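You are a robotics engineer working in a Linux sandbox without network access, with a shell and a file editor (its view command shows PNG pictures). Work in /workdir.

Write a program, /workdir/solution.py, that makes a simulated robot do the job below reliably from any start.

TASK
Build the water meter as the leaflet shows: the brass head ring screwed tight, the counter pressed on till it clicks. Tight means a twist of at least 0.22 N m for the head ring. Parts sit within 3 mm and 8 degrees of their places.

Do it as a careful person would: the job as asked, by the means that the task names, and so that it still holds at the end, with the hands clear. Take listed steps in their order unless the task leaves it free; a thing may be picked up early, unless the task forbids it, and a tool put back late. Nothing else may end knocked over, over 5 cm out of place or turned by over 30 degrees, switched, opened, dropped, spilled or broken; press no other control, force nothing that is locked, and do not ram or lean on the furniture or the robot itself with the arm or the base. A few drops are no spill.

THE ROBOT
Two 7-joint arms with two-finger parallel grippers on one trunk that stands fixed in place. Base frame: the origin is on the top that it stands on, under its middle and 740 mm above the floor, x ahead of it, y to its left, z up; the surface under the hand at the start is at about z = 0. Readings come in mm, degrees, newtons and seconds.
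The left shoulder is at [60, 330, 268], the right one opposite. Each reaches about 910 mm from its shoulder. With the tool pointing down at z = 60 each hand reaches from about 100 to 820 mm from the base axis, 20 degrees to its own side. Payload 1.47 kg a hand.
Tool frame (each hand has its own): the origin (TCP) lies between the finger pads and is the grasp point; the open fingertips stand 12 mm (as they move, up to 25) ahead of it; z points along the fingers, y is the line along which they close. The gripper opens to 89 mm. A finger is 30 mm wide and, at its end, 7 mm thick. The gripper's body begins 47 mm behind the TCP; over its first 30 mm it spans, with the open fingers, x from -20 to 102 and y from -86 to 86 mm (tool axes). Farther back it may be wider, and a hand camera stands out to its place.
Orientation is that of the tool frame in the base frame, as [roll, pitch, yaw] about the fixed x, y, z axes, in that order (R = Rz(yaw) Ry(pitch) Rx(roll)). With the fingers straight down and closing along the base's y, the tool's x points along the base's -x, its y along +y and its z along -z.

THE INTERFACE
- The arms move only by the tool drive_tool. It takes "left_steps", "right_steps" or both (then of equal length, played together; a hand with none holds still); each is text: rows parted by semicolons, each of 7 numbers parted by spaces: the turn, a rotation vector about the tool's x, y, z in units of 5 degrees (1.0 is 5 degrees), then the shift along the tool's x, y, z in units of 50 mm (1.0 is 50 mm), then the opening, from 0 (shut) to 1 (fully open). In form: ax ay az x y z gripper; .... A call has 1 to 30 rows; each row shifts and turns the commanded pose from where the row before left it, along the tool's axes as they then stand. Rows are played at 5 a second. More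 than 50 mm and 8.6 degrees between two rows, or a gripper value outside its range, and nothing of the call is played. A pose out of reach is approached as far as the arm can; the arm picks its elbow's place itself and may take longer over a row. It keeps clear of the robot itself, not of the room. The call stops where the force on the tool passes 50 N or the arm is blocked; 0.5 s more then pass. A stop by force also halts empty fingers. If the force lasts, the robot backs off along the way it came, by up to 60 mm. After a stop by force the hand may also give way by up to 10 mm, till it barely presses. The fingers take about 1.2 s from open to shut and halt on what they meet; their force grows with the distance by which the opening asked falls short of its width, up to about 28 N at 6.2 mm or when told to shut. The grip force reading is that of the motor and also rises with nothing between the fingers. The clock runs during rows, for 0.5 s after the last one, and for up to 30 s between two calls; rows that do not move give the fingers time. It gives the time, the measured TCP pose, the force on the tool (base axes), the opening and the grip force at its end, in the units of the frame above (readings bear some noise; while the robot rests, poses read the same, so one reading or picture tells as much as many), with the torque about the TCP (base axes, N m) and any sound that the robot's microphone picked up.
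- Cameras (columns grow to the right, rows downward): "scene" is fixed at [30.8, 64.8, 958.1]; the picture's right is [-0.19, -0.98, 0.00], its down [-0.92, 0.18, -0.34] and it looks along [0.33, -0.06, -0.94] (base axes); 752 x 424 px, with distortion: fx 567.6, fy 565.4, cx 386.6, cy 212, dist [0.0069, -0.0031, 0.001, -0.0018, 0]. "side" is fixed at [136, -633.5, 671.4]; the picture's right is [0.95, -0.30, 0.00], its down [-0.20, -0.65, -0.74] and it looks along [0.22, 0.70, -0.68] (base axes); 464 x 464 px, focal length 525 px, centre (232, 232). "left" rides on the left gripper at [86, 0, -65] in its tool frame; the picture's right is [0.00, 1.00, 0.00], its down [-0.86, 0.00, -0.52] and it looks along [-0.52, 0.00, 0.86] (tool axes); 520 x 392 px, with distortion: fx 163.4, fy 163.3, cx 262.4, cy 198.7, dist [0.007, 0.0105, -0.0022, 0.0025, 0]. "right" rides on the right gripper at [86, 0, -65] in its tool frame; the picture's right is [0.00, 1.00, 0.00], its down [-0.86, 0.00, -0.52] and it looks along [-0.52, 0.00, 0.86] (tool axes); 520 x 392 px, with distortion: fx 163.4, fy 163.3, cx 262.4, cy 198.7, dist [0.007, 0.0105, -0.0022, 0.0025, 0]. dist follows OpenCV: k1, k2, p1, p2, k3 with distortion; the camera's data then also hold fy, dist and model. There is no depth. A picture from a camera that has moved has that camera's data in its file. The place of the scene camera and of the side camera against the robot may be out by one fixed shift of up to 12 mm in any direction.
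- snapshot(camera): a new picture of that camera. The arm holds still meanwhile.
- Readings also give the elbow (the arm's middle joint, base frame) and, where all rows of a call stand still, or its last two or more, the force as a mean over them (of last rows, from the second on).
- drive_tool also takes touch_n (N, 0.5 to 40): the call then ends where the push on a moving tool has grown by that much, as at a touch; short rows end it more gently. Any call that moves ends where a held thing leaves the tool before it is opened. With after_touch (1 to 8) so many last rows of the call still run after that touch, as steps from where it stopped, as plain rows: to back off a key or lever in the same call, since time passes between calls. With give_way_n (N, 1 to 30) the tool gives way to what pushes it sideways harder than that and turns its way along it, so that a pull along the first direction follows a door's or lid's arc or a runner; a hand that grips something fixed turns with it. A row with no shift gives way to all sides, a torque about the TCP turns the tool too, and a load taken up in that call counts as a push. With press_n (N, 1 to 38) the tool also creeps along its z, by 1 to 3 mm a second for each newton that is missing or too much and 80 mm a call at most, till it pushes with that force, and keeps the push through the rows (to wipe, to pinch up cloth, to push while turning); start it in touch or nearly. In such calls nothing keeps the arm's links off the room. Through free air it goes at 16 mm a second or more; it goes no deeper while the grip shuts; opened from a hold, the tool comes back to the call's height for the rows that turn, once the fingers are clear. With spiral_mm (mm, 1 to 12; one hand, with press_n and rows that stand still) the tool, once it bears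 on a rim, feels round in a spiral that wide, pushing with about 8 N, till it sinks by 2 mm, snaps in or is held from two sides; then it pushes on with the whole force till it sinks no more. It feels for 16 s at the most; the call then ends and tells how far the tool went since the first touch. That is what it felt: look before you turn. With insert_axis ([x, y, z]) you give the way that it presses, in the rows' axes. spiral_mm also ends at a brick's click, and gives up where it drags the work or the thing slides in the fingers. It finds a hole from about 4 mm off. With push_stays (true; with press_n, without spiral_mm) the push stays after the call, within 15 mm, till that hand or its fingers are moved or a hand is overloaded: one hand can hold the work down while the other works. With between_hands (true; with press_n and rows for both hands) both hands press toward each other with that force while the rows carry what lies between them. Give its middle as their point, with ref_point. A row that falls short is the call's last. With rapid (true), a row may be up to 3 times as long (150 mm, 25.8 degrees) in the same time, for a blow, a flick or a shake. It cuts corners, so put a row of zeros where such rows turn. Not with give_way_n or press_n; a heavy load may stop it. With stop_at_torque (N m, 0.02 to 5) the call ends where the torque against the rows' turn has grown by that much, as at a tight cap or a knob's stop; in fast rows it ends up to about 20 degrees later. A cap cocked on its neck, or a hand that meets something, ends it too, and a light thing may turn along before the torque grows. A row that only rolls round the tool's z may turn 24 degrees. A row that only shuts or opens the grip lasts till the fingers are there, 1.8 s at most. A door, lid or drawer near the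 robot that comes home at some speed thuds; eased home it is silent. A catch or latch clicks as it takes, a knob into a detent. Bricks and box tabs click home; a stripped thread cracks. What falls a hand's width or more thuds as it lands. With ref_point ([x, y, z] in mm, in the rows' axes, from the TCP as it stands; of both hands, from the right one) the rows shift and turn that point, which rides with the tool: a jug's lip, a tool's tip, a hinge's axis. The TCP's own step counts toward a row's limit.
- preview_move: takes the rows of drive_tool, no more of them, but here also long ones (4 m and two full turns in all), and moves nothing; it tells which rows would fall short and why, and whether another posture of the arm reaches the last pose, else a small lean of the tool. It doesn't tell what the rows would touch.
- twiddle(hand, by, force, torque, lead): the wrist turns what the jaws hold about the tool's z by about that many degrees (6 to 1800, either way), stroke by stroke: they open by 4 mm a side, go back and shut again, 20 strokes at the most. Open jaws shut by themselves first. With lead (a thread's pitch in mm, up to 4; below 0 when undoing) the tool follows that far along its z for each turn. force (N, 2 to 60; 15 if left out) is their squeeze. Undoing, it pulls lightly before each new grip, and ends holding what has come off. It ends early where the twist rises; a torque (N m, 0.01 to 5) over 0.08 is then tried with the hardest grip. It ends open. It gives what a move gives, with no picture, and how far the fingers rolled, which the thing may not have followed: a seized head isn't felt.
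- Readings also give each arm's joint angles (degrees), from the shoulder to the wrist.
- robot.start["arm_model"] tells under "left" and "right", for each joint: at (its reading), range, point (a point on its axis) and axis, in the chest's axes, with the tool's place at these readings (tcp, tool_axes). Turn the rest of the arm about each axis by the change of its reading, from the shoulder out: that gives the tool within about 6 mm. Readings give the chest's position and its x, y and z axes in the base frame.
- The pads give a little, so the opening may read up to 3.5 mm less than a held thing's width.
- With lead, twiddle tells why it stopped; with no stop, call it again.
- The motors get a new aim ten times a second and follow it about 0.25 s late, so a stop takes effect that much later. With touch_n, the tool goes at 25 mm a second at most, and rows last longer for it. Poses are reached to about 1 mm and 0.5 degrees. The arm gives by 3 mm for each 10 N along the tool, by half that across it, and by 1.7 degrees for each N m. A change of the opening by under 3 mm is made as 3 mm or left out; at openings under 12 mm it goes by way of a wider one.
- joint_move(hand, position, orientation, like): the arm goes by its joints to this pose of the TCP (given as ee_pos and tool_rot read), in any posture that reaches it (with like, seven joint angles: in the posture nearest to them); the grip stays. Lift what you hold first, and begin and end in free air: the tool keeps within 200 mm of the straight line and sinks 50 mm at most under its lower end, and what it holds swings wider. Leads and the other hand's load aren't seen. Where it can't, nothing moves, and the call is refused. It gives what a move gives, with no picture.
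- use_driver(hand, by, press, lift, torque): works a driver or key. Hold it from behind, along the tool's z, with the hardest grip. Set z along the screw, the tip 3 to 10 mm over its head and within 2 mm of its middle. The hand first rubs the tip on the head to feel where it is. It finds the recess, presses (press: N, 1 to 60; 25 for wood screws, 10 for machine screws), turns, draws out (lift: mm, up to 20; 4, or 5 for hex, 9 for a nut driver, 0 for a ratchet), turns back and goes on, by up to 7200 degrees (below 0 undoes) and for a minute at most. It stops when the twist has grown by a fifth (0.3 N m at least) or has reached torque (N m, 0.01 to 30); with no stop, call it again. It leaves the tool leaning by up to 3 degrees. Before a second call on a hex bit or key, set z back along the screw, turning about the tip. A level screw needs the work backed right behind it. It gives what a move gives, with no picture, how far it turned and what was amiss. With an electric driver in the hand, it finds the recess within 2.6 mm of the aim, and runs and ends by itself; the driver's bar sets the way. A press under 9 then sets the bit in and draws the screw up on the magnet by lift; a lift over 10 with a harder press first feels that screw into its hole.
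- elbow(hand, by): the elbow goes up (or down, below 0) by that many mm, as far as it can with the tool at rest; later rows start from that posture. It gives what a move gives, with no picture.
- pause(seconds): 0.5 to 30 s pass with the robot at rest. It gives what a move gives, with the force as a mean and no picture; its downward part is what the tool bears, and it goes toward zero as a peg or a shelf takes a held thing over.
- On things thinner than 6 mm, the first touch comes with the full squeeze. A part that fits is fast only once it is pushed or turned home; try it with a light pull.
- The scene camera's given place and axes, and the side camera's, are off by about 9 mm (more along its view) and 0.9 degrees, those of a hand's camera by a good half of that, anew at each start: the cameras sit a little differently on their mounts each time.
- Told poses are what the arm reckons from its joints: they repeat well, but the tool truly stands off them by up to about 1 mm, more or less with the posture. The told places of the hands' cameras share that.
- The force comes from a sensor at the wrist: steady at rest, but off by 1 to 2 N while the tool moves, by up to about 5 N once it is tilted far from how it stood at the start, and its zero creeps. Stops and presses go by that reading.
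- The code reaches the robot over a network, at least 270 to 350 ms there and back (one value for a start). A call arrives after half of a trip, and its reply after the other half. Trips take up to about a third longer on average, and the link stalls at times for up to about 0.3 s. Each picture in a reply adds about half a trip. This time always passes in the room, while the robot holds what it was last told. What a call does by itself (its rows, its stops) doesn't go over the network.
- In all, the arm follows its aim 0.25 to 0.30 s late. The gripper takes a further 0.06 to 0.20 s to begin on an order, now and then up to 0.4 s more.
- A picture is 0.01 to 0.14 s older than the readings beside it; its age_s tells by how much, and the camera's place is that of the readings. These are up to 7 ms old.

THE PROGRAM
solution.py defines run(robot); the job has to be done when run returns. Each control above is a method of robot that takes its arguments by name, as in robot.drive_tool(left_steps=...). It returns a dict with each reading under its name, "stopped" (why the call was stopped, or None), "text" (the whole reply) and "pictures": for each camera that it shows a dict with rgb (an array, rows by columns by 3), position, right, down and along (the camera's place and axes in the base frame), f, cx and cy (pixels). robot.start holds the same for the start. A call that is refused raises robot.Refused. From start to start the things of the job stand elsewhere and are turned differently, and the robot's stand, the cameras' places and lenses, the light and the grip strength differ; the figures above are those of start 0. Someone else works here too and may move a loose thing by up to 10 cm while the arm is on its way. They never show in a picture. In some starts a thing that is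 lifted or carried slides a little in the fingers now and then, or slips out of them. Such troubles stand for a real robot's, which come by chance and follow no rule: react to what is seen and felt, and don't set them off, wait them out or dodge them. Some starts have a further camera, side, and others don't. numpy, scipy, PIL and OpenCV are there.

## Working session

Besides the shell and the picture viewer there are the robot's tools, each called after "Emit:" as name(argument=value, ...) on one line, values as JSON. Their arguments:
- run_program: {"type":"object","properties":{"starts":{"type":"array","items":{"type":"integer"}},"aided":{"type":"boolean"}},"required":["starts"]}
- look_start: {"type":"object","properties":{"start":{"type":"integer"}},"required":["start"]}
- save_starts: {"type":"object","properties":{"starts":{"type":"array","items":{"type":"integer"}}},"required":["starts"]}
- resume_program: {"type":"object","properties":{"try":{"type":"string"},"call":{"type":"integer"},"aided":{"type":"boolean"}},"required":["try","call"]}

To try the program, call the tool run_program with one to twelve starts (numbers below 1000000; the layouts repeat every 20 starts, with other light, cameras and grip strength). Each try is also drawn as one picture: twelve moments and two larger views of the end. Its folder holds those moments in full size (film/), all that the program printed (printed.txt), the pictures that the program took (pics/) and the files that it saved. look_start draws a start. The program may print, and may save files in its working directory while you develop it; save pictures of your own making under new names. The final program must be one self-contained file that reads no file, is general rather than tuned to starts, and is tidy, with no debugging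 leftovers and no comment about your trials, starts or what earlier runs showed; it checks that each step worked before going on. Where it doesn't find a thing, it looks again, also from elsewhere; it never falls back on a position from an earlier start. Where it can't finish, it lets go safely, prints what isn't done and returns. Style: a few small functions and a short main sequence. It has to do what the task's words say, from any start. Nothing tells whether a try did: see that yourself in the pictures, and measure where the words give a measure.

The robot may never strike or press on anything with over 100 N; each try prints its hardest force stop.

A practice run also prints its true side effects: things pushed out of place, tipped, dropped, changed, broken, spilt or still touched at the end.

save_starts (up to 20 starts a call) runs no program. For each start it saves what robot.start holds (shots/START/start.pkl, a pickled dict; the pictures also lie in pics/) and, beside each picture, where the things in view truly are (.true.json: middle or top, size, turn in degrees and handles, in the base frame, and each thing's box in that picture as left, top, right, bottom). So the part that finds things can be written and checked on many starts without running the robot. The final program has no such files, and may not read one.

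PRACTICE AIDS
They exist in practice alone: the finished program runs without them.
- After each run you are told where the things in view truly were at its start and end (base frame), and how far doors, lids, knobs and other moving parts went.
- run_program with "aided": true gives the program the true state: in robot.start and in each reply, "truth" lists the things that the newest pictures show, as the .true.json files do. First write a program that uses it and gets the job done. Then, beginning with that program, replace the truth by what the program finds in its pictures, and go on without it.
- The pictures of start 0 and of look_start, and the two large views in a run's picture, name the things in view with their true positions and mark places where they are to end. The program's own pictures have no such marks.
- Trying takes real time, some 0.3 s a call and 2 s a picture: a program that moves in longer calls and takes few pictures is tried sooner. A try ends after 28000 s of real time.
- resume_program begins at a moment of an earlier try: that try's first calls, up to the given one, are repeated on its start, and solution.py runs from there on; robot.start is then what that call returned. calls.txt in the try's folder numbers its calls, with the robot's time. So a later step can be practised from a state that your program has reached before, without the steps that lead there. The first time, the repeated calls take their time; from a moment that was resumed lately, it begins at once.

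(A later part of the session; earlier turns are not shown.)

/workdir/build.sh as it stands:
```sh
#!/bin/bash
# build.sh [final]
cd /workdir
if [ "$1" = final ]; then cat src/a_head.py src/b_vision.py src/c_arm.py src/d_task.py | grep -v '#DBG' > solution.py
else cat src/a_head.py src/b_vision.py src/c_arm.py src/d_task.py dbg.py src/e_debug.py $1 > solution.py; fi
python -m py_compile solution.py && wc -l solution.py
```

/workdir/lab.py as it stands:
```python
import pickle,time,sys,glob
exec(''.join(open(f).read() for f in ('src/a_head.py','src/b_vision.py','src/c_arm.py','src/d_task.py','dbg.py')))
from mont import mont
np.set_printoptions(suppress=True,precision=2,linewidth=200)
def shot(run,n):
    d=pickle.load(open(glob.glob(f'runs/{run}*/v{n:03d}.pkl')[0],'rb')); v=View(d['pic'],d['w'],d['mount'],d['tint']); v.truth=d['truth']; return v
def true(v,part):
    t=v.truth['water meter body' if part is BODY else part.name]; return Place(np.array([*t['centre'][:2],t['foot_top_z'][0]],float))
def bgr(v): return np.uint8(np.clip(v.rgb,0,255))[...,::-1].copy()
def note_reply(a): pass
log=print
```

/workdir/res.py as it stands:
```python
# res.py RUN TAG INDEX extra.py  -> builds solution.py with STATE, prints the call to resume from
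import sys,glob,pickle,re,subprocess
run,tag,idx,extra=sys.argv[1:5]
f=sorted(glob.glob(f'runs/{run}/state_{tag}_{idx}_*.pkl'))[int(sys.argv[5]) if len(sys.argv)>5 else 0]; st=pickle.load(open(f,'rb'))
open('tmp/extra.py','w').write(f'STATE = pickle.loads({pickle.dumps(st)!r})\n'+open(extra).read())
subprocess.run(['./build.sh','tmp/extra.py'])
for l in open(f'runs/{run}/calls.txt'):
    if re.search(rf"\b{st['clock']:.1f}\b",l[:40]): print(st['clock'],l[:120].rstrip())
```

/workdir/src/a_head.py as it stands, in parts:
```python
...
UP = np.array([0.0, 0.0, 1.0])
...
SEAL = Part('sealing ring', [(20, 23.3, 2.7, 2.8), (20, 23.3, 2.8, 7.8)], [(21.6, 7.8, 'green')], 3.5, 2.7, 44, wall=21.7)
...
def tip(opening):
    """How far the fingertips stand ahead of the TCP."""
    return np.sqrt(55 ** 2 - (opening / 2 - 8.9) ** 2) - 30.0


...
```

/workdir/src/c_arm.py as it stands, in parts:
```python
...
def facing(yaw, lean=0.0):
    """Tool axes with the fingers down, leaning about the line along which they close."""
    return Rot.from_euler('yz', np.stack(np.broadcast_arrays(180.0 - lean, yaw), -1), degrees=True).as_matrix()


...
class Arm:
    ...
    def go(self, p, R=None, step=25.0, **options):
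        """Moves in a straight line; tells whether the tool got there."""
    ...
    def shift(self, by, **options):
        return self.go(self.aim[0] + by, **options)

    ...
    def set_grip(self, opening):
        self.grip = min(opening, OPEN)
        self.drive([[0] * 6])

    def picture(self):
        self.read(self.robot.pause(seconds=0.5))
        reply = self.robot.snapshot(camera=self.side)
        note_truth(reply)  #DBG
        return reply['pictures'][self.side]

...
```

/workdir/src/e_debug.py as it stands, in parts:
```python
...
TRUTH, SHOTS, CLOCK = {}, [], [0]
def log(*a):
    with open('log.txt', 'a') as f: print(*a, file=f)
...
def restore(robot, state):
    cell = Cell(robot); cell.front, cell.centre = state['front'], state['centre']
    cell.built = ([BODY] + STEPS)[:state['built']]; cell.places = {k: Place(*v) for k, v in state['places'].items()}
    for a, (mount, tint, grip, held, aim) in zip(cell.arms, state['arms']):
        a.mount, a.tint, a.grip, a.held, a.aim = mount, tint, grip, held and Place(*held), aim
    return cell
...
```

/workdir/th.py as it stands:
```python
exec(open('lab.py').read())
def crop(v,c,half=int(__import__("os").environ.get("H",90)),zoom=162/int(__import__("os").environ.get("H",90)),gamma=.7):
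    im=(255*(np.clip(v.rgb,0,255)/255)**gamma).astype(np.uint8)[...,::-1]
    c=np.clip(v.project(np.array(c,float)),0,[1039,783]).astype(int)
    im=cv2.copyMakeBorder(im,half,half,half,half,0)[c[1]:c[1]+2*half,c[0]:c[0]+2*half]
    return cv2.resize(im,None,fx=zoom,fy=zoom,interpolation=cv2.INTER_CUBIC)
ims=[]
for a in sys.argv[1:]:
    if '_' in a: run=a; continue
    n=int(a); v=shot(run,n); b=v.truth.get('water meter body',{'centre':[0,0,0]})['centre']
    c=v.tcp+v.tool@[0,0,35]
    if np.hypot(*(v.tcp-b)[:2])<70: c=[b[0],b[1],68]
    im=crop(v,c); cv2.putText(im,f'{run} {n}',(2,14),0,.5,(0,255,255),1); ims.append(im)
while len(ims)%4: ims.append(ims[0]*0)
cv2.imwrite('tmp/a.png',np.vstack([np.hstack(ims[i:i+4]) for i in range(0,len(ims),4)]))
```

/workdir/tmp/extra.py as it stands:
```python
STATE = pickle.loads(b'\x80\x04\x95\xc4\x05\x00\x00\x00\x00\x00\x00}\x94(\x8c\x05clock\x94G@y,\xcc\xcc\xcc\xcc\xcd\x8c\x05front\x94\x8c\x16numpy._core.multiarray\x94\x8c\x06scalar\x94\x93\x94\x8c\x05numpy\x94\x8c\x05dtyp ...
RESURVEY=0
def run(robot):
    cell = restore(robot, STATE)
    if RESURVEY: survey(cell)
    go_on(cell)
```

```bash
cd /workdir && grep -v -E "mark|slid|mount" runs/053*/log.txt | sed -E 's/ +/ /g' | cut -c1-420
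```

```text
v001 find sealing r q 2.32 p [ 160.6 -327.5 3. ] t 0 err [-0.4 0.5 -2.1] tt 0
approach right tried 6 trouble 793.0 3190.0 price 426.0 [-0.37 0.44 -0.82] [ 13.5 21.7 -23.53] room [31.79]
v003 level sealing r q 2.34 p [ 161. -327.9 5. ] t 0 err [-0. 0.1 -0.1] tt 0 [2.53 2.22] 1.0
down [0.3 0.1 1.7] 
STUCK the fingers met something on the way to the sealing ring
v004 seated sealing r q 0.05 p [265.4 -74.1 44.7] t 0 err [104.4 253.9 39.6] tt 0 green 0.0
v005 find sealing r q 2.38 p [ 161.7 -327.8 5. ] t 0 err [ 0.7 0.2 -0.1] tt 0
approach right tried 10 trouble 1059.0 3286.0 price 699.0 [-0.44 -0.37 -0.82] [ 13.5 -21.7 -23.53] room [75.41]
v007 level sealing r q 2.15 p [ 160.9 -328.3 5.6] t 0 err [-0.1 -0.3 0.5] tt 0 [2.47 1.8 ] 1.01
down [ 0.1 -0.6 1.2] 
v008 level sealing r q 1.95 p [ 160.8 -328.3 6. ] t 0 err [-0.2 -0.3 0.9] tt 0 [2.49 1.8 1.58] 1.01
v009 same sealing r q 0.86 p [287.4 -98.4 99. ] t 0 err [0.4 0.6 8.8] tt 22
v009 meter body q 1.78 p [265.3 -72.9 0. ] t 0 err [-1.7 -0.9 0. ] tt 0
v010 same sealing r q 1.30 p [282.8 -98.3 99.1] t 1 err [-0.2 -0.3 -3. ] tt 22
v010 meter body q 1.80 p [265.4 -72.8 0. ] t 0 err [-1.6 -0.8 0. ] tt 0
v011 same sealing r q 2.02 p [286.8 -98. 98.9] t 0 err [ 2.8 -0.1 -18.2] tt 22
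v011 meter body q 1.83 p [264.8 -72.3 0. ] t 0 err [-2.2 -0.3 0. ] tt 0
 miss 20.4
 miss -8.1
 miss -8.1
v012 same sealing r q 2.07 p [285.6 -97.5 98.5] t 0 err [ 2.6 0.5 -17.6] tt 22
v012 meter body q 1.79 p [264.6 -72.3 0. ] t 0 err [-2.4 -0.3 0. ] tt 0
 miss 20.8
 miss -7.3
 miss -7.3
STUCK the sealing ring does not go in
 * 523.9 right [ 176. -344. 134.3] w 3.7 F [0.4, -0.7, -0.4] "stopped in row 12 (right hand): touch
 true release ([161.0, -332.0, 98.0], [84.0, 111.0], 20) tcp [ 175.5 -344.2 134.5] w 3.7 25.5
v013 seated sealing r q 0.09 p [266.7 -71.3 43.2] t 0 err [100.7 266.7 38.1] tt 0 green 0.0
v014 find sealing r q 2.33 p [ 164.9 -337.4 3. ] t 0 err [-1.1 0.6 -2.1] tt 0
approach right tried 10 trouble 1134.0 3895.0 price 755.0 [-0.27 0.32 -0.91] [ 13.5 21.7 -23.53] room [88.11]
v016 level sealing r q 2.28 p [ 165.1 -337.5 5.7] t 0 err [-0.9 0.5 0.6] tt 0 [2.46 2.24] 1.03
down [-0. -0.4 -0.6] 
v017 level sealing r q 2.06 p [ 165.2 -337.6 6.6] t 0 err [-0.8 0.4 1.5] tt 0 [2.51 2.26 1.47] 1.03
v018 same sealing r q 2.21 p [ 264.2 -108.9 98.9] t 0 err [-0.8 -1. -0.2] tt 5
v018 meter body q 1.12 p [266.8 -71.7 0. ] t 0 err [-0.2 0.3 0. ] tt 0
 miss 20.5
 * 586.0 right [289. -68.5 97.9] w 3.7 F [0.7, 0.4, -0.3] "stopped in row 13 (right hand): touch
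 miss 0.5
 miss 0.5
 true release ([268.0, -70.0, 72.0], [65.0, 78.0], 5) tcp [289.2 -68.5 98.1] w 3.7 26.0
v019 seated sealing r q 1.29 p [267. -70.3 48.5] t 0 err [ -2. -1.3 -11.6] tt 33 green 0.12
STUCK the sealing ring does not sit in its place
v020 seated sealing r q 0.53 p [269.8 -68.7 48.5] t 0 err [ 0.8 0.3 -11.6] tt 33 green 0.28
v021 find sealing r q 0.02 p [ 160.8 -324.1 6.6] t 0 err [-108.2 -255.1 -53.5] tt 33
v022 find sealing r q 0.85 p [303.2 -65.2 3. ] t 0 err [ 34.2 3.8 -57.1] tt 33
approach left tried 11 trouble 1185.0 4165.0 price 823.0 [-0.37 -0.21 -0.91] [ 13.5 21.7 -23.53] room [107.14]
v024 level sealing r q 0.52 p [295.7 -70.5 -4.5] t 0 err [ 26.7 -0.5 -64.6] tt 31 [1.25 0.78] 1.84
v024 tilted sealing r q 0.95 p [289.6 -69.6 -4.4] t 18 err [ 21.8 0.6 -64.7] tt 31
STUCK the sealing ring has moved
v025 seated sealing r q 1.53 p [269.1 -72.5 48.5] t 0 err [ 0.1 -2.5 -11.6] tt 30 green 0.06
v026 find head ring q 2.45 p [ 241.2 -223.7 3. ] t 0 err [-1.8 0.3 -1.9] tt 0
approach right tried 1 trouble 579.0 1888.0 price 129.0 [-0. -0. -1.] [ -0. -0. -21.78] room [80.08]
v028 level head ring q 2.17 p [ 241.3 -224.3 4.8] t 0 err [-1.7 -0.3 -0.1] tt 0 [2.1 2.28] 1.08
down [-0.7 0.4 0.1] 
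v029 level head ring q 2.26 p [ 241.7 -224. 5.5] t 0 err [-1.3 -0. 0.6] tt 0 [2.08 2.22 2.57] 1.01
v030 same head ring q 2.82 p [235. -97.4 98.6] t 0 err [-1. -0.4 0.7] tt 0
v030 meter body q 0.87 p [266.4 -72.2 0. ] t 0 err [-0.6 -0.2 0. ] tt 0
 miss 46.2
 * 751.9 right [267.3 -72.1 94. ] w 54.2 F [1.2, 0.6, -1.5] "stopped in row 17 (right hand): touch
 miss 17.4
 * 756.3 right [267.3 -70.1 85.1] w 54.2 F [0.4, 0.0, 0.4] 'stopped in row 3 (right hand): it sank and bears again, or is held from two sides
 miss 8.5
v031 same head ring q 2.58 p [ 239.9 -102.4 97.8] t 1 err [-1.1 -0.5 -0.1] tt 1
v031 meter body q 0.96 p [266.8 -69.8 0. ] t 0 err [-0.2 2.2 0. ] tt 0
 miss 47.2
 * 770.1 right [267.8 -70.2 84.7] w 54.2 F [0.4, -0.1, -1.2] "stopped in row 23 (right hand): touch
 miss 8.1
 miss 5.9
v032 same head ring q 2.90 p [ 246. -103.8 98.1] t 0 err [-1. -0.8 0.2] tt 1
v032 meter body q 1.02 p [267.6 -70.8 0. ] t 0 err [0.6 1.2 0. ] tt 0
 miss 46.1
 * 799.8 right [267.7 -71.7 102. ] w 53.9 F [0.0, 0.0, -1.5] "stopped in row 13 (right hand): touch
 miss 25.3
 * 808.0 right [270.4 -72.5 86.1] w 53.9 F [-0.3, -0.3, 1.0] 'stopped in row 3 (right hand): it sank and bears again, or is held from two sides
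 miss 9.4
v033 same head ring q 2.72 p [ 252.7 -109.1 98.2] t 0 err [-1.3 -1.2 0.3] tt 5
v033 meter body q 0.99 p [267.7 -70.6 0. ] t 0 err [0.7 1.4 0. ] tt 0
 miss 46.9
 * 820.4 right [268.6 -69.8 98.6] w 53.9 F [0.2, -0.1, -1.7] "stopped in row 15 (right hand): touch
 miss 21.9
 * 828.5 right [269.9 -71.3 86.5] w 53.9 F [-0.1, -0.5, -0.9] 'stopped in row 3 (right hand): it sank and bears again, or is held from two sides
 miss 9.9
STUCK the head ring does not go in
 * 843.1 right [ 242.8 -223.1 43.9] w 53.9 F [0.9, -0.2, -2.1] "stopped in row 9 (right hand): touch
 true release ([243.0, -223.0, 25.0], [5.0, 45.0], 7) tcp [ 242.7 -223.1 43.8] w 53.9 27.2
v034 seated head ring q 0.07 p [265.8 -73.6 41.1] t 0 err [ 23.8 150.4 36.2] tt 0 green 0.29
v035 find head ring q 2.90 p [ 241.6 -224.3 3. ] t 0 err [-0.4 -0.3 -1.9] tt 0
approach right tried 1 trouble 775.0 2288.0 price 325.0 [ 0. -0. -1.] [ -0. -0. -21.78] room [79.17]
v037 level head ring q 2.91 p [ 241.2 -224.1 5.1] t 0 err [-0.8 -0.1 0.2] tt 0 [2.84 3.1 ] 1.02
down [-0.3 0.2 -0.2] 
v038 level head ring q 2.93 p [ 241.3 -224.1 5.3] t 0 err [-0.7 -0.1 0.4] tt 0 [2.83 3.1 2.97] 1.01
v039 same head ring q 3.11 p [ 266.4 -110.5 98. ] t 0 err [-0.5 -0.5 1.1] tt 0
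v039 meter body q 1.07 p [267.1 -70.8 0. ] t 0 err [0.1 1.2 0. ] tt 0
 miss 47.3
 * 894.1 right [268.6 -71.1 97. ] w 54.2 F [-0.1, -0.8, -0.9] "stopped in row 17 (right hand): touch
 miss 20.0
 * 898.8 right [268.9 -71.1 84.1] w 54.2 F [0.6, -0.7, 1.1] 'stopped in row 3 (right hand): it sank and bears again, or is held from two sides
 miss 7.1
v040 same head ring q 0.94 p [ 273.5 -107.6 98.2] t 0 err [-0.4 2.4 6.3] tt 3
v040 meter body q 1.09 p [267. -70.7 0. ] t 0 err [-0. 1.3 0. ] tt 0
 miss 47.0
 * 911.6 right [267.5 -69.9 103.3] w 53.9 F [0.2, -0.3, -1.0] "stopped in row 16 (right hand): touch
 miss 20.1
 * 918.7 right [270.3 -71.3 89.9] w 53.9 F [-0.2, -0.4, 1.1] 'stopped in row 3 (right hand): it sank and bears again, or is held from two sides
 miss 6.7
v041 same head ring q 2.62 p [ 273.3 -111. 98.3] t 0 err [-0.7 -2. -0.6] tt 4
v041 meter body q 1.17 p [266.5 -70.9 0. ] t 0 err [-0.5 1.1 0. ] tt 0
 miss 47.0
 * 931.3 right [267.2 -69.7 104.5] w 53.9 F [0.4, -0.4, -0.5] "stopped in row 16 (right hand): touch
 miss 21.2
 * 938.6 right [268.4 -71.6 89.7] w 53.9 F [0.4, -0.1, 1.2] 'stopped in row 3 (right hand): it sank and bears again, or is held from two sides
 miss 6.5
v042 same head ring q 2.48 p [ 264.8 -110.9 98.3] t 0 err [-1.1 -1.9 -0.6] tt 4
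v042 meter body q 1.06 p [267. -71.5 0. ] t 0 err [0. 0.5 0. ] tt 0
 miss 46.6
 * 951.1 right [268.1 -69.8 103.8] w 53.9 F [0.2, -0.4, -1.5] "stopped in row 16 (right hand): touch
 miss 20.5
 * 955.9 right [269.6 -72. 91.9] w 53.9 F [0.2, -0.9, -0.5] 'stopped in row 3 (right hand): it sank and bears again, or is held from two sides
 miss 8.6
STUCK the head ring does not go in
 * 970.2 right [ 241.6 -221. 54.4] w 53.9 F [0.3, -0.5, 0.5] "stopped in row 8 (right hand): touch
 true release ([242.0, -220.0, 30.0], [10.0, 50.0], 4) tcp [ 241.6 -221. 54.4] w 53.9 27.0
v043 seated head ring q 0.06 p [264.9 -74.5 39.2] t 0 err [ 23.9 147.5 31.3] tt 7 green 0.36
v044 find head ring q 2.15 p [ 241.4 -225. 3. ] t 0 err [ 0.4 -3. -4.9] tt 7
approach right tried 1 trouble 789.0 2327.0 price 339.0 [-0. 0. -1.] [ -0. -0. -21.78] room [105.54]
v046 level head ring q 1.93 p [ 240.3 -222.7 8.4] t 0 err [-0.7 -0.7 0.5] tt 7 [2.27 2.62] 1.29
v046 tilted head ring q 2.49 p [ 240.3 -219.4 7.9] t 6 err [-0.9 0.7 -0.1] tt 7
down [0.1 0.1 0. ] 
v047 level head ring q 1.73 p [ 240.1 -222.8 8.7] t 0 err [-0.9 -0.8 0.8] tt 7 [2.15 2.6 2.38] 1.39
v047 tilted head ring q 2.41 p [ 240.2 -219.3 8.2] t 7 err [-0.9 0.7 0.2] tt 7
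v048 same head ring q 2.46 p [228. -65.3 98.5] t 1 err [-1. -0.4 0.6] tt 1
v048 meter body q 1.01 p [268.3 -71.5 0. ] t 0 err [1.3 0.5 0. ] tt 0
 miss 47.2
 * 1022.4 right [265.5 -71.3 96.2] w 54.2 F [0.4, -0.7, -1.0] "stopped in row 17 (right hand): touch
 miss 19.4
 * 1027.5 right [265.1 -71.7 79.2] w 53.9 F [0.3, -0.5, -1.2] 'stopped in row 3 (right hand): it sank and bears again, or is held from two sides
 miss 2.4
 true release ([268.0, -72.0, 61.0], [43.0, 78.0], 1) tcp [265.2 -71.5 78.9] w 53.9 26.9
v049 seated head ring q 3.06 p [266. -71.3 39.6] t 0 err [-1. 0.7 -1.3] tt 0 green 0.01
v050 ring head ring q 2.60 p [265.9 -71.6 41.9] t 0 err [-1.1 0.4 1. ] tt 0
 * 1112.6 right [266.9 -71.3 75.8] w 69.8 F [0.3, -0.2, 0.2] {'fingers rolled': 990.0, 'strokes': 7}
 ['stopped', 'text', 'clock', 'chest position', 'chest axes', 'fingers rolled', 'strokes', 'truth', 'pictures']
 * 1137.2 right [267.6 -71.3 75.2] w 69.1 F [0.5, -0.3, 0.3] 'the twist at the wrist rose to the torque asked for', 'fingers rolled': 110.0, 'strokes': 3}
 ['stopped', 'text', 'clock', 'chest position', 'chest axes', 'fingers rolled', 'strokes', 'truth', 'pictures']
 true release ([266.0, -72.0, 54.0], [37.0, 71.0], 0) tcp [267.6 -71.3 75.1] w 69.1 0.2
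v051 find counter q 2.20 p [ 278.6 -382.4 3. ] t 0 err [-0.4 -1.4 -1.8] tt 0
approach right tried 1 trouble 307.0 772.0 price -143.0 [-0. -0. -1.] [ -0. -0. -23.55] room [114.1]
v053 level counter q 2.96 p [ 278. -383.3 3.2] t 0 err [-1. -2.3 -1.6] tt 0 [3.15 2.84] 1.04
down [0.3 0.5 0.6] 
v054 level counter q 2.64 p [ 278.4 -382.4 4.8] t 0 err [-0.6 -1.4 -0. ] tt 0 [3.02 2.8 2.52] 1.05
v055 same counter q 2.09 p [ 288.2 -106.7 98.6] t 0 err [ 0.2 -1.8 -0.2] tt 0
v055 meter body q 2.75 p [265.7 -71.5 0. ] t 0 err [-0.3 0.5 0. ] tt 0
 miss 15.0
 * 1179.4 right [266.1 -72.4 117.6] w 42.8 F [0.6, -0.8, 0.0] "stopped in row 5 (right hand): touch
 miss 9.3
 * 1183.6 right [267.6 -74.1 107.8] w 42.8 F [0.4, -0.3, 0.9] 'stopped in row 3 (right hand): it sank and bears again, or is held from two sides
 miss -0.5
 true release ([266.0, -72.0, 85.0], [73.0, 97.0], 0) tcp [267.6 -74.1 107.8] w 42.8 27.2
v056 seated counter q 2.01 p [266.4 -73.5 70.3] t 0 err [ 0.4 -1.5 -2.5] tt 0 green 0.0
v057 countercounter q 2.56 p [267.4 -72.4 71.6] t 0 err [ 1.4 -0.4 -1.2] tt 0
 * 1203.7 right [267.9 -71.5 121.4] w 0.0 F [0.3, -0.4, 1.0] "stopped in row 15 (right hand): touch
 * 1205.8 right [268.5 -71.6 119.8] w 0.0 F [-4.4, -3.3, 23.4] {'heard': 'snap'}
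pressed 24 [268.5 -71.6 119.8] [-4.4, -3.3, 23.4] 
rise short [268.6 -71.8 164.3] clock: 1207.5
left_ee_pos: [290.3, 490.4, 270.0]
left_tool_rot: [-179.9, 0.2, -90.0]
left_ft_force: [0.1, -0.2, -0.4]
left_ft_torque: [0.03, 0.03, 0.02]
left_width: 12.7
left_gripper_force: 0.1
left_j
 true clicked ([267.0, -72.0, 83.0], [71.0, 95.0], 0) tcp [277.1 -94.9 174.2] w 0.0 16.9
```

```bash
cd /workdir && H=150 python th.py 053_start5 7 8 9 10 17 18 19 25
```

```text
(no output)
```

View /workdir/tmp/a.png

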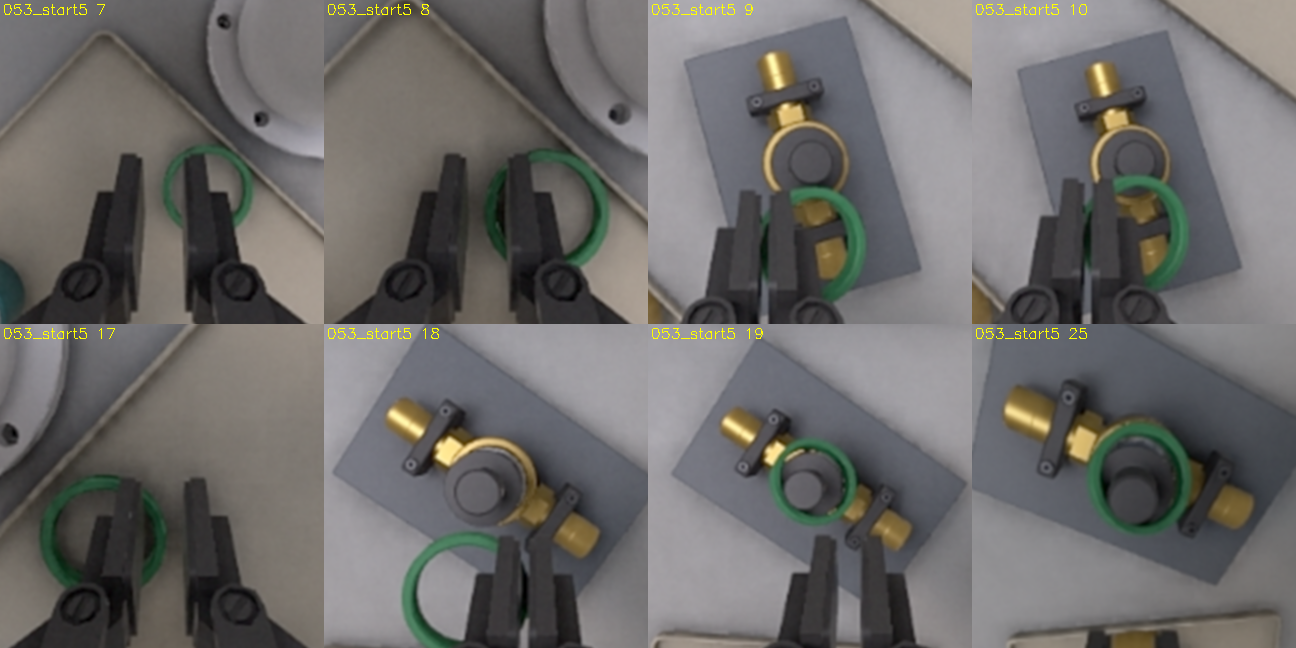

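```bash
cd /workdir && cat > x2.py <<'E'
def run(robot):
    cell = restore(robot, STATE); part = SEAL
    arm = cell.arms[1]
    R0 = arm.aim[1]; yaw = np.degrees(np.arctan2(R0[1, 1], R0[0, 1])) - 90
    for lean in (-25, -40):
        R = facing(yaw, lean)
        for depth in (2.5, 3.5, 4.5, 5.5, 6.5):
            arm.shift(UP * 15); arm.picture(); c = np.array(TRUTH[part.name]['centre']); c[2] = 12.9 - depth + 1.6
            goal = c + R @ [13.5, -21.7, 1 - tip(3.5)]
            arm.go(goal + UP * 15, R)
            ok = arm.go(goal, step=2.5, touch_n=3); d = (arm.p - goal).round(1)
            arm.set_grip(0); arm.set_grip(0); F = arm.reply['right_ft_force']
            arm.shift(UP * 40, step=10); arm.shift(np.array([30, 0, 0])); arm.shift(np.array([-30, 0, 0]))
            arm.picture(); t = TRUTH[part.name]
            log(lean, depth, ok, d, F, 'w', arm.width, 'tilt', t['tilt'], 'centre in hand', (np.array(t['centre']) - arm.p + R @ [13.5, -21.7, 1 - tip(3.5)]).round(1), 'expected', 9 - c[2] - d[2])
            arm.shift(-UP * 38, step=5); arm.set_grip(13.5)
    arm.shift(UP * 15); arm.shift(-UP * 25, step=2, touch_n=3); log('floor', arm.p - goal)
E
python res.py 041_start11 grip 4 x2.py
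```

```text
995 solution.py
297.4 175 297.4 s pause
```

```bash
cd /workdir; ls; wc -l src/*.py; cat x2.py; cat build.sh
```

```text
__pycache__
build.sh
data.py
dbg.py
exp.py
kin.py
lab.py
lib0.py
m.py
mont.py
motion.py
pics
plan.py
res.py
runs
shots
show.sh
solution.py
src
start0
surv.py
t1.py
t2.py
t3.py
t4.py
t5.py
t6.py
t7.py
t8.py
t9.py
ta.py
tb.py
tc.py
td.py
te.py
tf.py
tg.py
th.py
ti.py
tj.py
tk.py
tl.py
tm.py
tmp
tn.py
to.py
tp.py
tq.py
tr.py
ts.py
tt.py
vis0.py
vis1.py
x1.py
x2.py
x3.py
   56 src/a_head.py
  216 src/b_vision.py
  291 src/c_arm.py
  367 src/d_task.py
   36 src/e_debug.py
  966 total
def run(robot):
    cell = restore(robot, STATE); part = SEAL
    arm = cell.arms[1]
    R0 = arm.aim[1]; yaw = np.degrees(np.arctan2(R0[1, 1], R0[0, 1])) - 90
    for lean in (-25, -40):
        R = facing(yaw, lean)
        for depth in (2.5, 3.5, 4.5, 5.5, 6.5):
            arm.shift(UP * 15); arm.picture(); c = np.array(TRUTH[part.name]['centre']); c[2] = 12.9 - depth + 1.6
            goal = c + R @ [13.5, -21.7, 1 - tip(3.5)]
            arm.go(goal + UP * 15, R)
            ok = arm.go(goal, step=2.5, touch_n=3); d = (arm.p - goal).round(1)
            arm.set_grip(0); arm.set_grip(0); F = arm.reply['right_ft_force']
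            arm.shift(UP * 40, step=10); arm.shift(np.array([30, 0, 0])); arm.shift(np.array([-30, 0, 0]))
            arm.picture(); t = TRUTH[part.name]
            log(lean, depth, ok, d, F, 'w', arm.width, 'tilt', t['tilt'], 'centre in hand', (np.array(t['centre']) - arm.p + R @ [13.5, -21.7, 1 - tip(3.5)]).round(1), 'expected', 9 - c[2] - d[2])
            arm.shift(-UP * 38, step=5); arm.set_grip(13.5)
    arm.shift(UP * 15); arm.shift(-UP * 25, step=2, touch_n=3); log('floor', arm.p - goal)
#!/bin/bash
# build.sh [final]
cd /workdir
if [ "$1" = final ]; then cat src/a_head.py src/b_vision.py src/c_arm.py src/d_task.py | grep -v '#DBG' > solution.py
else cat src/a_head.py src/b_vision.py src/c_arm.py src/d_task.py dbg.py src/e_debug.py $1 > solution.py; fi
python -m py_compile solution.py && wc -l solution.py
```

```bash
cd /workdir; cat src/a_head.py src/b_vision.py
```

```text
"""Builds the water meter: finds each part with the hand cameras, stacks it in the body,
screws the head ring tight and presses the counter on. Units: mm, degrees, newtons."""
from collections import namedtuple
from itertools import product

import cv2
import numpy as np
from scipy.ndimage import maximum_filter
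from scipy.sparse import csr_matrix
from scipy.sparse.csgraph import dijkstra
from scipy.spatial.distance import cdist
from scipy.spatial.transform import Rotation as Rot

rng = np.random.default_rng(1)
UP = np.array([0.0, 0.0, 1.0])
OPEN = 88.7

# A part is a pile of tubes (inner radius, outer radius, low, high) about its axis, with circles of
# known colour (radius, height, colour). It is gripped `depth` below its top, where it is `width` wide.
# `seat` is the height of its foot in the finished meter.
Part = namedtuple('Part', 'name tubes colours width depth seat vanes wall', defaults=[0, 0])
BODY = Part('body', [(19.5, 23.3, 38, 44.3)], [(21.5, 44.3, 'brass'), (45, 8, 'plate')], 47, 0, 0)
STRAINER = Part('strainer basket', [(16.2, 18.4, 1.5, 33.3)],
                [(18.5, 14, 'slots'), (18.5, 22, 'slots'), (17.4, 33.3, 'white')], 36.4, 8, 20)
CHAMBER = Part('measuring chamber', [(13.7, 15.3, 1.2, 41.8)],
               [(15.3, 20, 'blue'), (7, 41.8, 'blue'), (12, 41.8, 'blue')], 30.6, 8, 22)
IMPELLER = Part('impeller', [(0, 5.4, 42.2, 46.8), (0, 5.4, 21, 42.2)],
                [(5.4, 10, 'red'), (5.4, 28, 'red'), (2.5, 46.8, 'black')], 10.9, 9, 26, 6)
COVER = Part('chamber cover', [(0, 18.1, 8, 10), (0, 9.9, 10, 26.2)],
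             [(15, 10, 'black'), (6, 26.2, 'black')], 20, 11, 57)
SEAL = Part('sealing ring', [(20, 23.3, 2.7, 2.8), (20, 23.3, 2.8, 7.8)], [(21.6, 7.8, 'green')], 3.5, 2.7, 44, wall=21.7)
HEAD = Part('head ring', [(10.8, 27.4, 0, 34.2)], [(16, 34.2, 'brass'), (24, 34.2, 'brass')], 54.9, 20, 37)
COUNTER = Part('counter', [(0, 19.9, 23.9, 24.4), (0, 21.5, 0, 23.9)],
               [(21.5, 8, 'teal'), (21.5, 16, 'teal'), (17, 24.4, 'white')], 42.9, 11, 71)
STEPS = [STRAINER, CHAMBER, IMPELLER, COVER, SEAL, HEAD, COUNTER]

# Where a thing is: its foot, its axes, and how well the pictures bear that out.
Place = namedtuple('Place', 'p R score', defaults=[np.eye(3), 0.0])


class Stuck(Exception):
    """A step did not work out."""


def height(part):
    return max(tube[3] for tube in part.tubes)


def tip(opening):
    """How far the fingertips stand ahead of the TCP."""
    return np.sqrt(55 ** 2 - (opening / 2 - 8.9) ** 2) - 30.0


def turned(vector):
    return Rot.from_rotvec(vector, degrees=True).as_matrix()


# ---------------------------------------------------------------- seeing

# Middle and spread of log brightness, log red/green, log blue/green and log local contrast, against the table.
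COLOURS = {
    'brass': ((-0.3, 0.26, -0.85, 0), (0.9, 0.18, 0.35, 99)), 'plate': ((-0.65, -0.07, 0.12, 0), (0.35, 0.1, 0.12, 99)),
    'blue': ((-1.0, -0.58, 0.6, 0), (0.9, 0.45, 0.3, 99)), 'red': ((-1.3, 1.05, -0.15, 0), (0.9, 0.45, 0.3, 99)),
    'green': ((-0.6, -0.7, -0.46, 0), (0.8, 0.35, 0.17, 99)), 'teal': ((-0.85, -0.52, -0.05, 0), (0.7, 0.24, 0.13, 99)),
    'black': ((-1.35, 0, 0.03, 0), (0.5, 0.15, 0.15, 99)), 'white': ((0.4, 0, 0, 0), (0.4, 0.08, 0.09, 99)),
    'slots': ((-0.15, 0.03, -0.04, -2.3), (0.35, 0.07, 0.09, 0.9))}
FINGER_EDGES = [((-11, 0.15, -2.4), (11, 0.15, -2.4)), ((-14.5, 0.15, -30), (-14.5, 0.15, -5)),
                ((15.5, 7.05, -4.5), (15.5, 7.05, -14)), ((15.2, 2.5, -3), (15.2, 5.5, -3))]
CAMERA_AT = np.array([86.0, 0.0, -65.0])
CAMERA_AXES = turned([0, -31.13, 0]) @ turned([0, 0, 90])


def likeness(tone, colour):
    middle, spread = np.float32(COLOURS[colour])
    return np.exp(-0.5 * np.square((tone - middle) / spread).sum(-1))


def log_colours(rgb):
    red, green, blue = np.moveaxis(np.log(np.maximum(rgb, 0) + 4), -1, 0)
    return np.stack([green, red - green, blue - green], -1)


def grey_point(pictures):
    """A camera's colour cast: the commonest tint in its pictures is the table's."""
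    tints = np.vstack([log_colours(cv2.resize(np.float32(p['rgb'][:230]), (100, 50), interpolation=cv2.INTER_AREA))
                       .reshape(-1, 3)[:, 1:] for p in pictures])
    tint = np.zeros(2)
    for reach in (0.3, 0.15, 0.1, 0.07, 0.05, 0.04, 0.04, 0.04):
        tint = np.median(tints[np.linalg.norm(tints - tint, axis=1) < reach], 0)
    return tint


class View:
    """A hand camera's picture, straightened, with its edge directions and colours."""

    def __init__(self, picture, opening, mount=np.zeros(6), tint=(0, 0)):
        told = np.array([picture['right'], picture['down'], picture['along']]).T
        self.eye, self.R = picture['position'] + told @ mount[:3], told @ turned(mount[3:])
        self.tool = told @ CAMERA_AXES.T
        self.tcp, self.opening = picture['position'] - self.tool @ CAMERA_AT, opening
        K = np.array([[picture['f'], 0, picture['cx'] - 0.5], [0, picture.get('fy', picture['f']), picture['cy'] - 0.5],
                      [0, 0, 1]])
        self.K = K * [[2], [2], [1]]
        size = tuple(2 * n for n in picture['rgb'].shape[1::-1])
        maps = cv2.initUndistortRectifyMap(K, np.array(picture.get('dist', [0] * 5), float), None, self.K, size, cv2.CV_32FC1)
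        rgb = cv2.remap(np.float32(picture['rgb']), *maps, cv2.INTER_CUBIC, borderMode=cv2.BORDER_REPLICATE)
        rgb = cv2.GaussianBlur(rgb, (0, 0), 1)
        self.rgb = rgb  #DBG
        gx, gy = cv2.Scharr(rgb, -1, 1, 0), cv2.Scharr(rgb, -1, 0, 1)
        energy = (gx * gx + gy * gy).sum(2)
        usual = cv2.GaussianBlur(energy, (0, 0), 6) + 6 * np.median(energy[::4, ::4])
        edges = np.dstack([(gx * gx - gy * gy).sum(2) / usual, (2 * gx * gy).sum(2) / usual])
        self.edges = [cv2.GaussianBlur(edges, (0, 0), 3) * 2, edges]
        tone = log_colours(rgb)
        tone -= np.float32([np.median(tone[:460:4, ::4, 0]), *tint])
        detail = np.square(tone[..., 0] - cv2.GaussianBlur(tone[..., 0], (0, 0), 3))
        self.tone = np.dstack([tone, np.log(cv2.GaussianBlur(detail, (0, 0), 3) + 1e-5) / 2])
        self.free = self.without_hand(cv2.remap(np.ones(picture['rgb'].shape[:2], np.float32), *maps, cv2.INTER_NEAREST))

    def without_hand(self, free):
        """Clears the mask where the hand is in the way."""
        y, z = self.opening / 2, tip(self.opening)
        blade = [(x, *yz) for x in (-15, 15.5) for yz in ((y, z - 2.5), (y + 7, z - 2.5), (y, z - 40), (y + 9, z - 40))]
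        link = [(x, *yz) for x in (-15, 12) for yz in ((y + 4, z - 20), (y + 12, z - 20), (y, z - 50), (y + 18, z - 42),
                                                       (52, -70), (5, -70))]
        palm = [(25, y, z) for z in (-47, -90) for y in (-45, 45)]
        for shape in (blade, link, np.multiply(blade, [1, -1, 1]), np.multiply(link, [1, -1, 1]), palm):
            cv2.fillConvexPoly(free, cv2.convexHull(np.int32(self.project(shape @ self.tool.T + self.tcp))), 0)
        return cv2.erode(free, np.ones((7, 7)))

    def project(self, X):
        P = np.float32(X - self.eye) @ np.float32(self.K @ self.R.T).T
        return P[..., :2] / np.maximum(P[..., 2:], 1)

    def placed(self, held):
        """Where a thing stands that has this place in the tool's frame."""
        return Place(self.tcp + self.tool @ held.p, self.tool @ held.R)

    def sample(self, image, X):
        return cv2.remap(image, self.project(X), None, cv2.INTER_LINEAR)

    def match(self, X, T, sharp=True):
        """How strongly the picture has edges through the points X that run along T."""
        uv = self.project(X)
        du, dv = np.moveaxis(self.project(X + T) - uv, -1, 0)
        field = cv2.remap(self.edges[sharp], uv, None, cv2.INTER_LINEAR)
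        return ((dv * dv - du * du) * field[..., 0] - 2 * du * dv * field[..., 1]) / (du * du + dv * dv + 1e-6)


def climb(score, spread, count=200, rounds=12):
    """Cross-entropy search for the parameters that score best, on blurred edges first."""
    mean, cov, limit = np.zeros(len(spread)), np.diag(np.square(spread, dtype=float)), np.multiply(spread, 3)
    for k in range(rounds):
        trials = np.clip(rng.multivariate_normal(mean, cov, count * (3 if k == 0 else 1)), -limit, limit)
        best = trials[np.argsort(-score(trials, k > 3))[:count // 10]]
        mean, cov = best.mean(0), 0.75 * np.cov(best.T) + 0.25 * cov
    return mean


def line(a, b, step=1.5):
    """Points and their directions."""
    X = np.linspace(a, b, max(6, int(np.linalg.norm(np.subtract(b, a)) / step)))
    return np.c_[X, np.tile((X[1] - X[0]) / np.linalg.norm(X[1] - X[0]), (len(X), 1))]


def circle(r, z, step=1.5):
    a = np.linspace(0, 2 * np.pi, max(8, int(2 * np.pi * r / step)), endpoint=False)
    return np.c_[r * np.cos(a), r * np.sin(a), 0 * a + z, -np.sin(a), np.cos(a), 0 * a]


def find_mount(view):
    """How the camera sits on the hand (shift and turn in its own axes), from the fingers in its picture."""
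    E = np.vstack([line(a, b) for a, b in FINGER_EDGES]) + [0, view.opening / 2, tip(view.opening), 0, 0, 0]
    E = np.vstack([E, E * [1, -1, 1, 1, -1, 1]])
    X, T = (E[:, :3] - CAMERA_AT) @ CAMERA_AXES, E[:, 3:] @ CAMERA_AXES

    def score(mounts, sharp):
        back = turned(mounts[:, 3:]) @ view.R.T
        return (view.match((X - mounts[:, None, :3]) @ back + view.eye, T @ back, sharp).mean(1)
                - 0.1 * np.square(mounts[:, 3:]).sum(1))
    return climb(score, [4, 4, 6, 0.3, 0.3, 0.3], 300, 20)


def outline(part, eye):
    """Edge points, directions and weights of a part as seen from `eye`; creases weigh less than silhouettes."""
    pieces = []
    for inner, outer, low, high in part.tubes:
        for r, z, facing in ((outer, high, eye[2] > high), (outer, low, eye[2] < low), (inner, high, -1)):
            C = circle(r, z)[:999 if r else 0]
            pieces.append(np.c_[C, np.where(facing * ((eye - C[:, :3])[:, :2] * C[:, :2]).sum(1) > 0, 0.4, 1)])
        if np.hypot(*eye[:2]) > 1.5 * outer and high - low > 3:
            for a in np.arctan2(eye[1], eye[0]) + np.array([-1, 1]) * np.arccos(outer / np.hypot(*eye[:2])):
                L = line(*[(outer * np.cos(a), outer * np.sin(a), z) for z in (low + 1, high - 1)], 2.5)
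                pieces.append(np.c_[L, np.ones(len(L))])
    for k in range(part.vanes):
        corners = np.array([(8, 0, 0), (12.4, 0, 0), (12.4, 0, 18), (8, 0, 18)]) @ turned(UP * 360 * k / part.vanes)
        L = np.vstack([line(a, b) for a, b in zip(corners, corners[1:])])
        pieces.append(np.c_[L, np.full(len(L), 0.35)])
    return np.vstack(pieces)


def in_sight(view, X, things):
    """Which points are in the picture and hidden neither by the hand nor by the (part, place) things."""
    rays = view.eye - X
    rays = X[:, None] + (rays / np.linalg.norm(rays, axis=1)[:, None])[:, None] * np.arange(1, 90)[:, None]
    seen = view.sample(view.free, X[None])[0] > 0.5
    for part, place in things:
        local = (rays - place.p) @ place.R
        r, z = np.hypot(local[..., 0], local[..., 1]), local[..., 2]
        for inner, outer, low, high in part.tubes:
            seen &= ~((r >= inner * 1.02) & (r < outer - 0.3) & (z > low + 0.3) & (z < high - 0.3)).any(1)
    return seen


def scorer(view, part, place, others):
    """A function that tells how well the part's edges and colours fit the picture at many places near this one."""
    def visible(points):
        return points[in_sight(view, points[:, :3] @ place.R.T + place.p, [(part, place), *others])]
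    E = visible(outline(part, (view.eye - place.p) @ place.R))
    spots = [(visible(circle(r, z, 4))[:, :3], colour) for r, z, colour in part.colours]
    spots = [(S, colour) for S, colour in spots if len(S) > 2]

    def score(p, R, sharp, colour_weight):
        if len(E) < 20 or not spots:
            return np.zeros(len(p))
        Rt = R.transpose(0, 2, 1)
        edge = view.match(E[:, :3] @ Rt + p[:, None], E[:, 3:6] @ Rt, sharp) @ E[:, 6] / (E[:, 6].sum() + 8)
        hues = [likeness(view.sample(view.tone, S @ Rt + p[:, None]), colour).mean(1) for S, colour in spots]
        return (edge + (0.4 if sharp else 1)) * np.exp(colour_weight * np.log(np.add(hues, 0.02)).mean(0))
    return score


def fit(views, part, place, spread, others=(), axes=np.eye(3), colour_weight=0.3):
    """The best place near this one; `spread` says how far it may shift along and turn about the axes.
    Colour leads the way and counts in the score, but the edges alone settle the place."""
    scores = [scorer(view, part, place, others) for view in views]
    middle = place.R[:, 2] * (part.tubes[0][2] + height(part)) / 2

    def moved(steps):
        turn = turned(steps[:, 3:5] @ axes[:, :2].T)
        return (place.p + middle + steps[:, :3] @ axes.T - turn @ middle,
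                turn @ place.R @ turned(steps[:, 5:] * UP))

    def score(steps, sharp, weight):
        return np.mean([s(*moved(steps), sharp, weight) for s in scores], 0)
    step = climb(lambda steps, sharp: score(steps, sharp, colour_weight - 0.3 * sharp), [*spread, 20 * bool(part.vanes)])
    p, R = moved(step[None])
    return Place(p[0], R[0], score(step[None], True, colour_weight)[0])


def candidates(view, part, level=3.0, count=6):
    """Spots at this level where the part's colours lie as they should."""
    grid = np.stack(np.meshgrid(np.arange(-90, 560, 2.5), np.arange(-690, 690, 2.5), [level]), -1)[:, :, 0]
    distance = np.hypot(*np.ogrid[-55:56:2.5, -55:56:2.5])
    total = 1
    for r, z, colour in part.colours:
        ring = np.exp(-0.5 * np.square((distance - r) / 2))
        hue = likeness(view.sample(view.tone, grid + UP * z), colour) * view.sample(view.free, grid + UP * z)
        total = total * np.maximum(cv2.filter2D(hue, -1, ring / ring.sum()), 0) ** (1 / len(part.colours))
    peaks = (total == maximum_filter(total, 11)) & (total > 0.1)
    return list(grid[peaks][np.argsort(-total[peaks])[:count]])


def sightings(view, part, others=(), hints=()):
    """Places where the part may stand in this picture."""
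    found = []
    for spot in [*hints, *candidates(view, part)]:
        place = fit([view], part, Place(spot), [5, 5, 0, 0, 0], others, colour_weight=1)
        rims = np.vstack([circle(tube[1], z, 4) for tube in part.tubes for z in tube[2:]])[:, :3]
        found.append(place._replace(score=place.score * view.sample(view.free, rims[None] + place.p).mean() ** 2))
    return found
```

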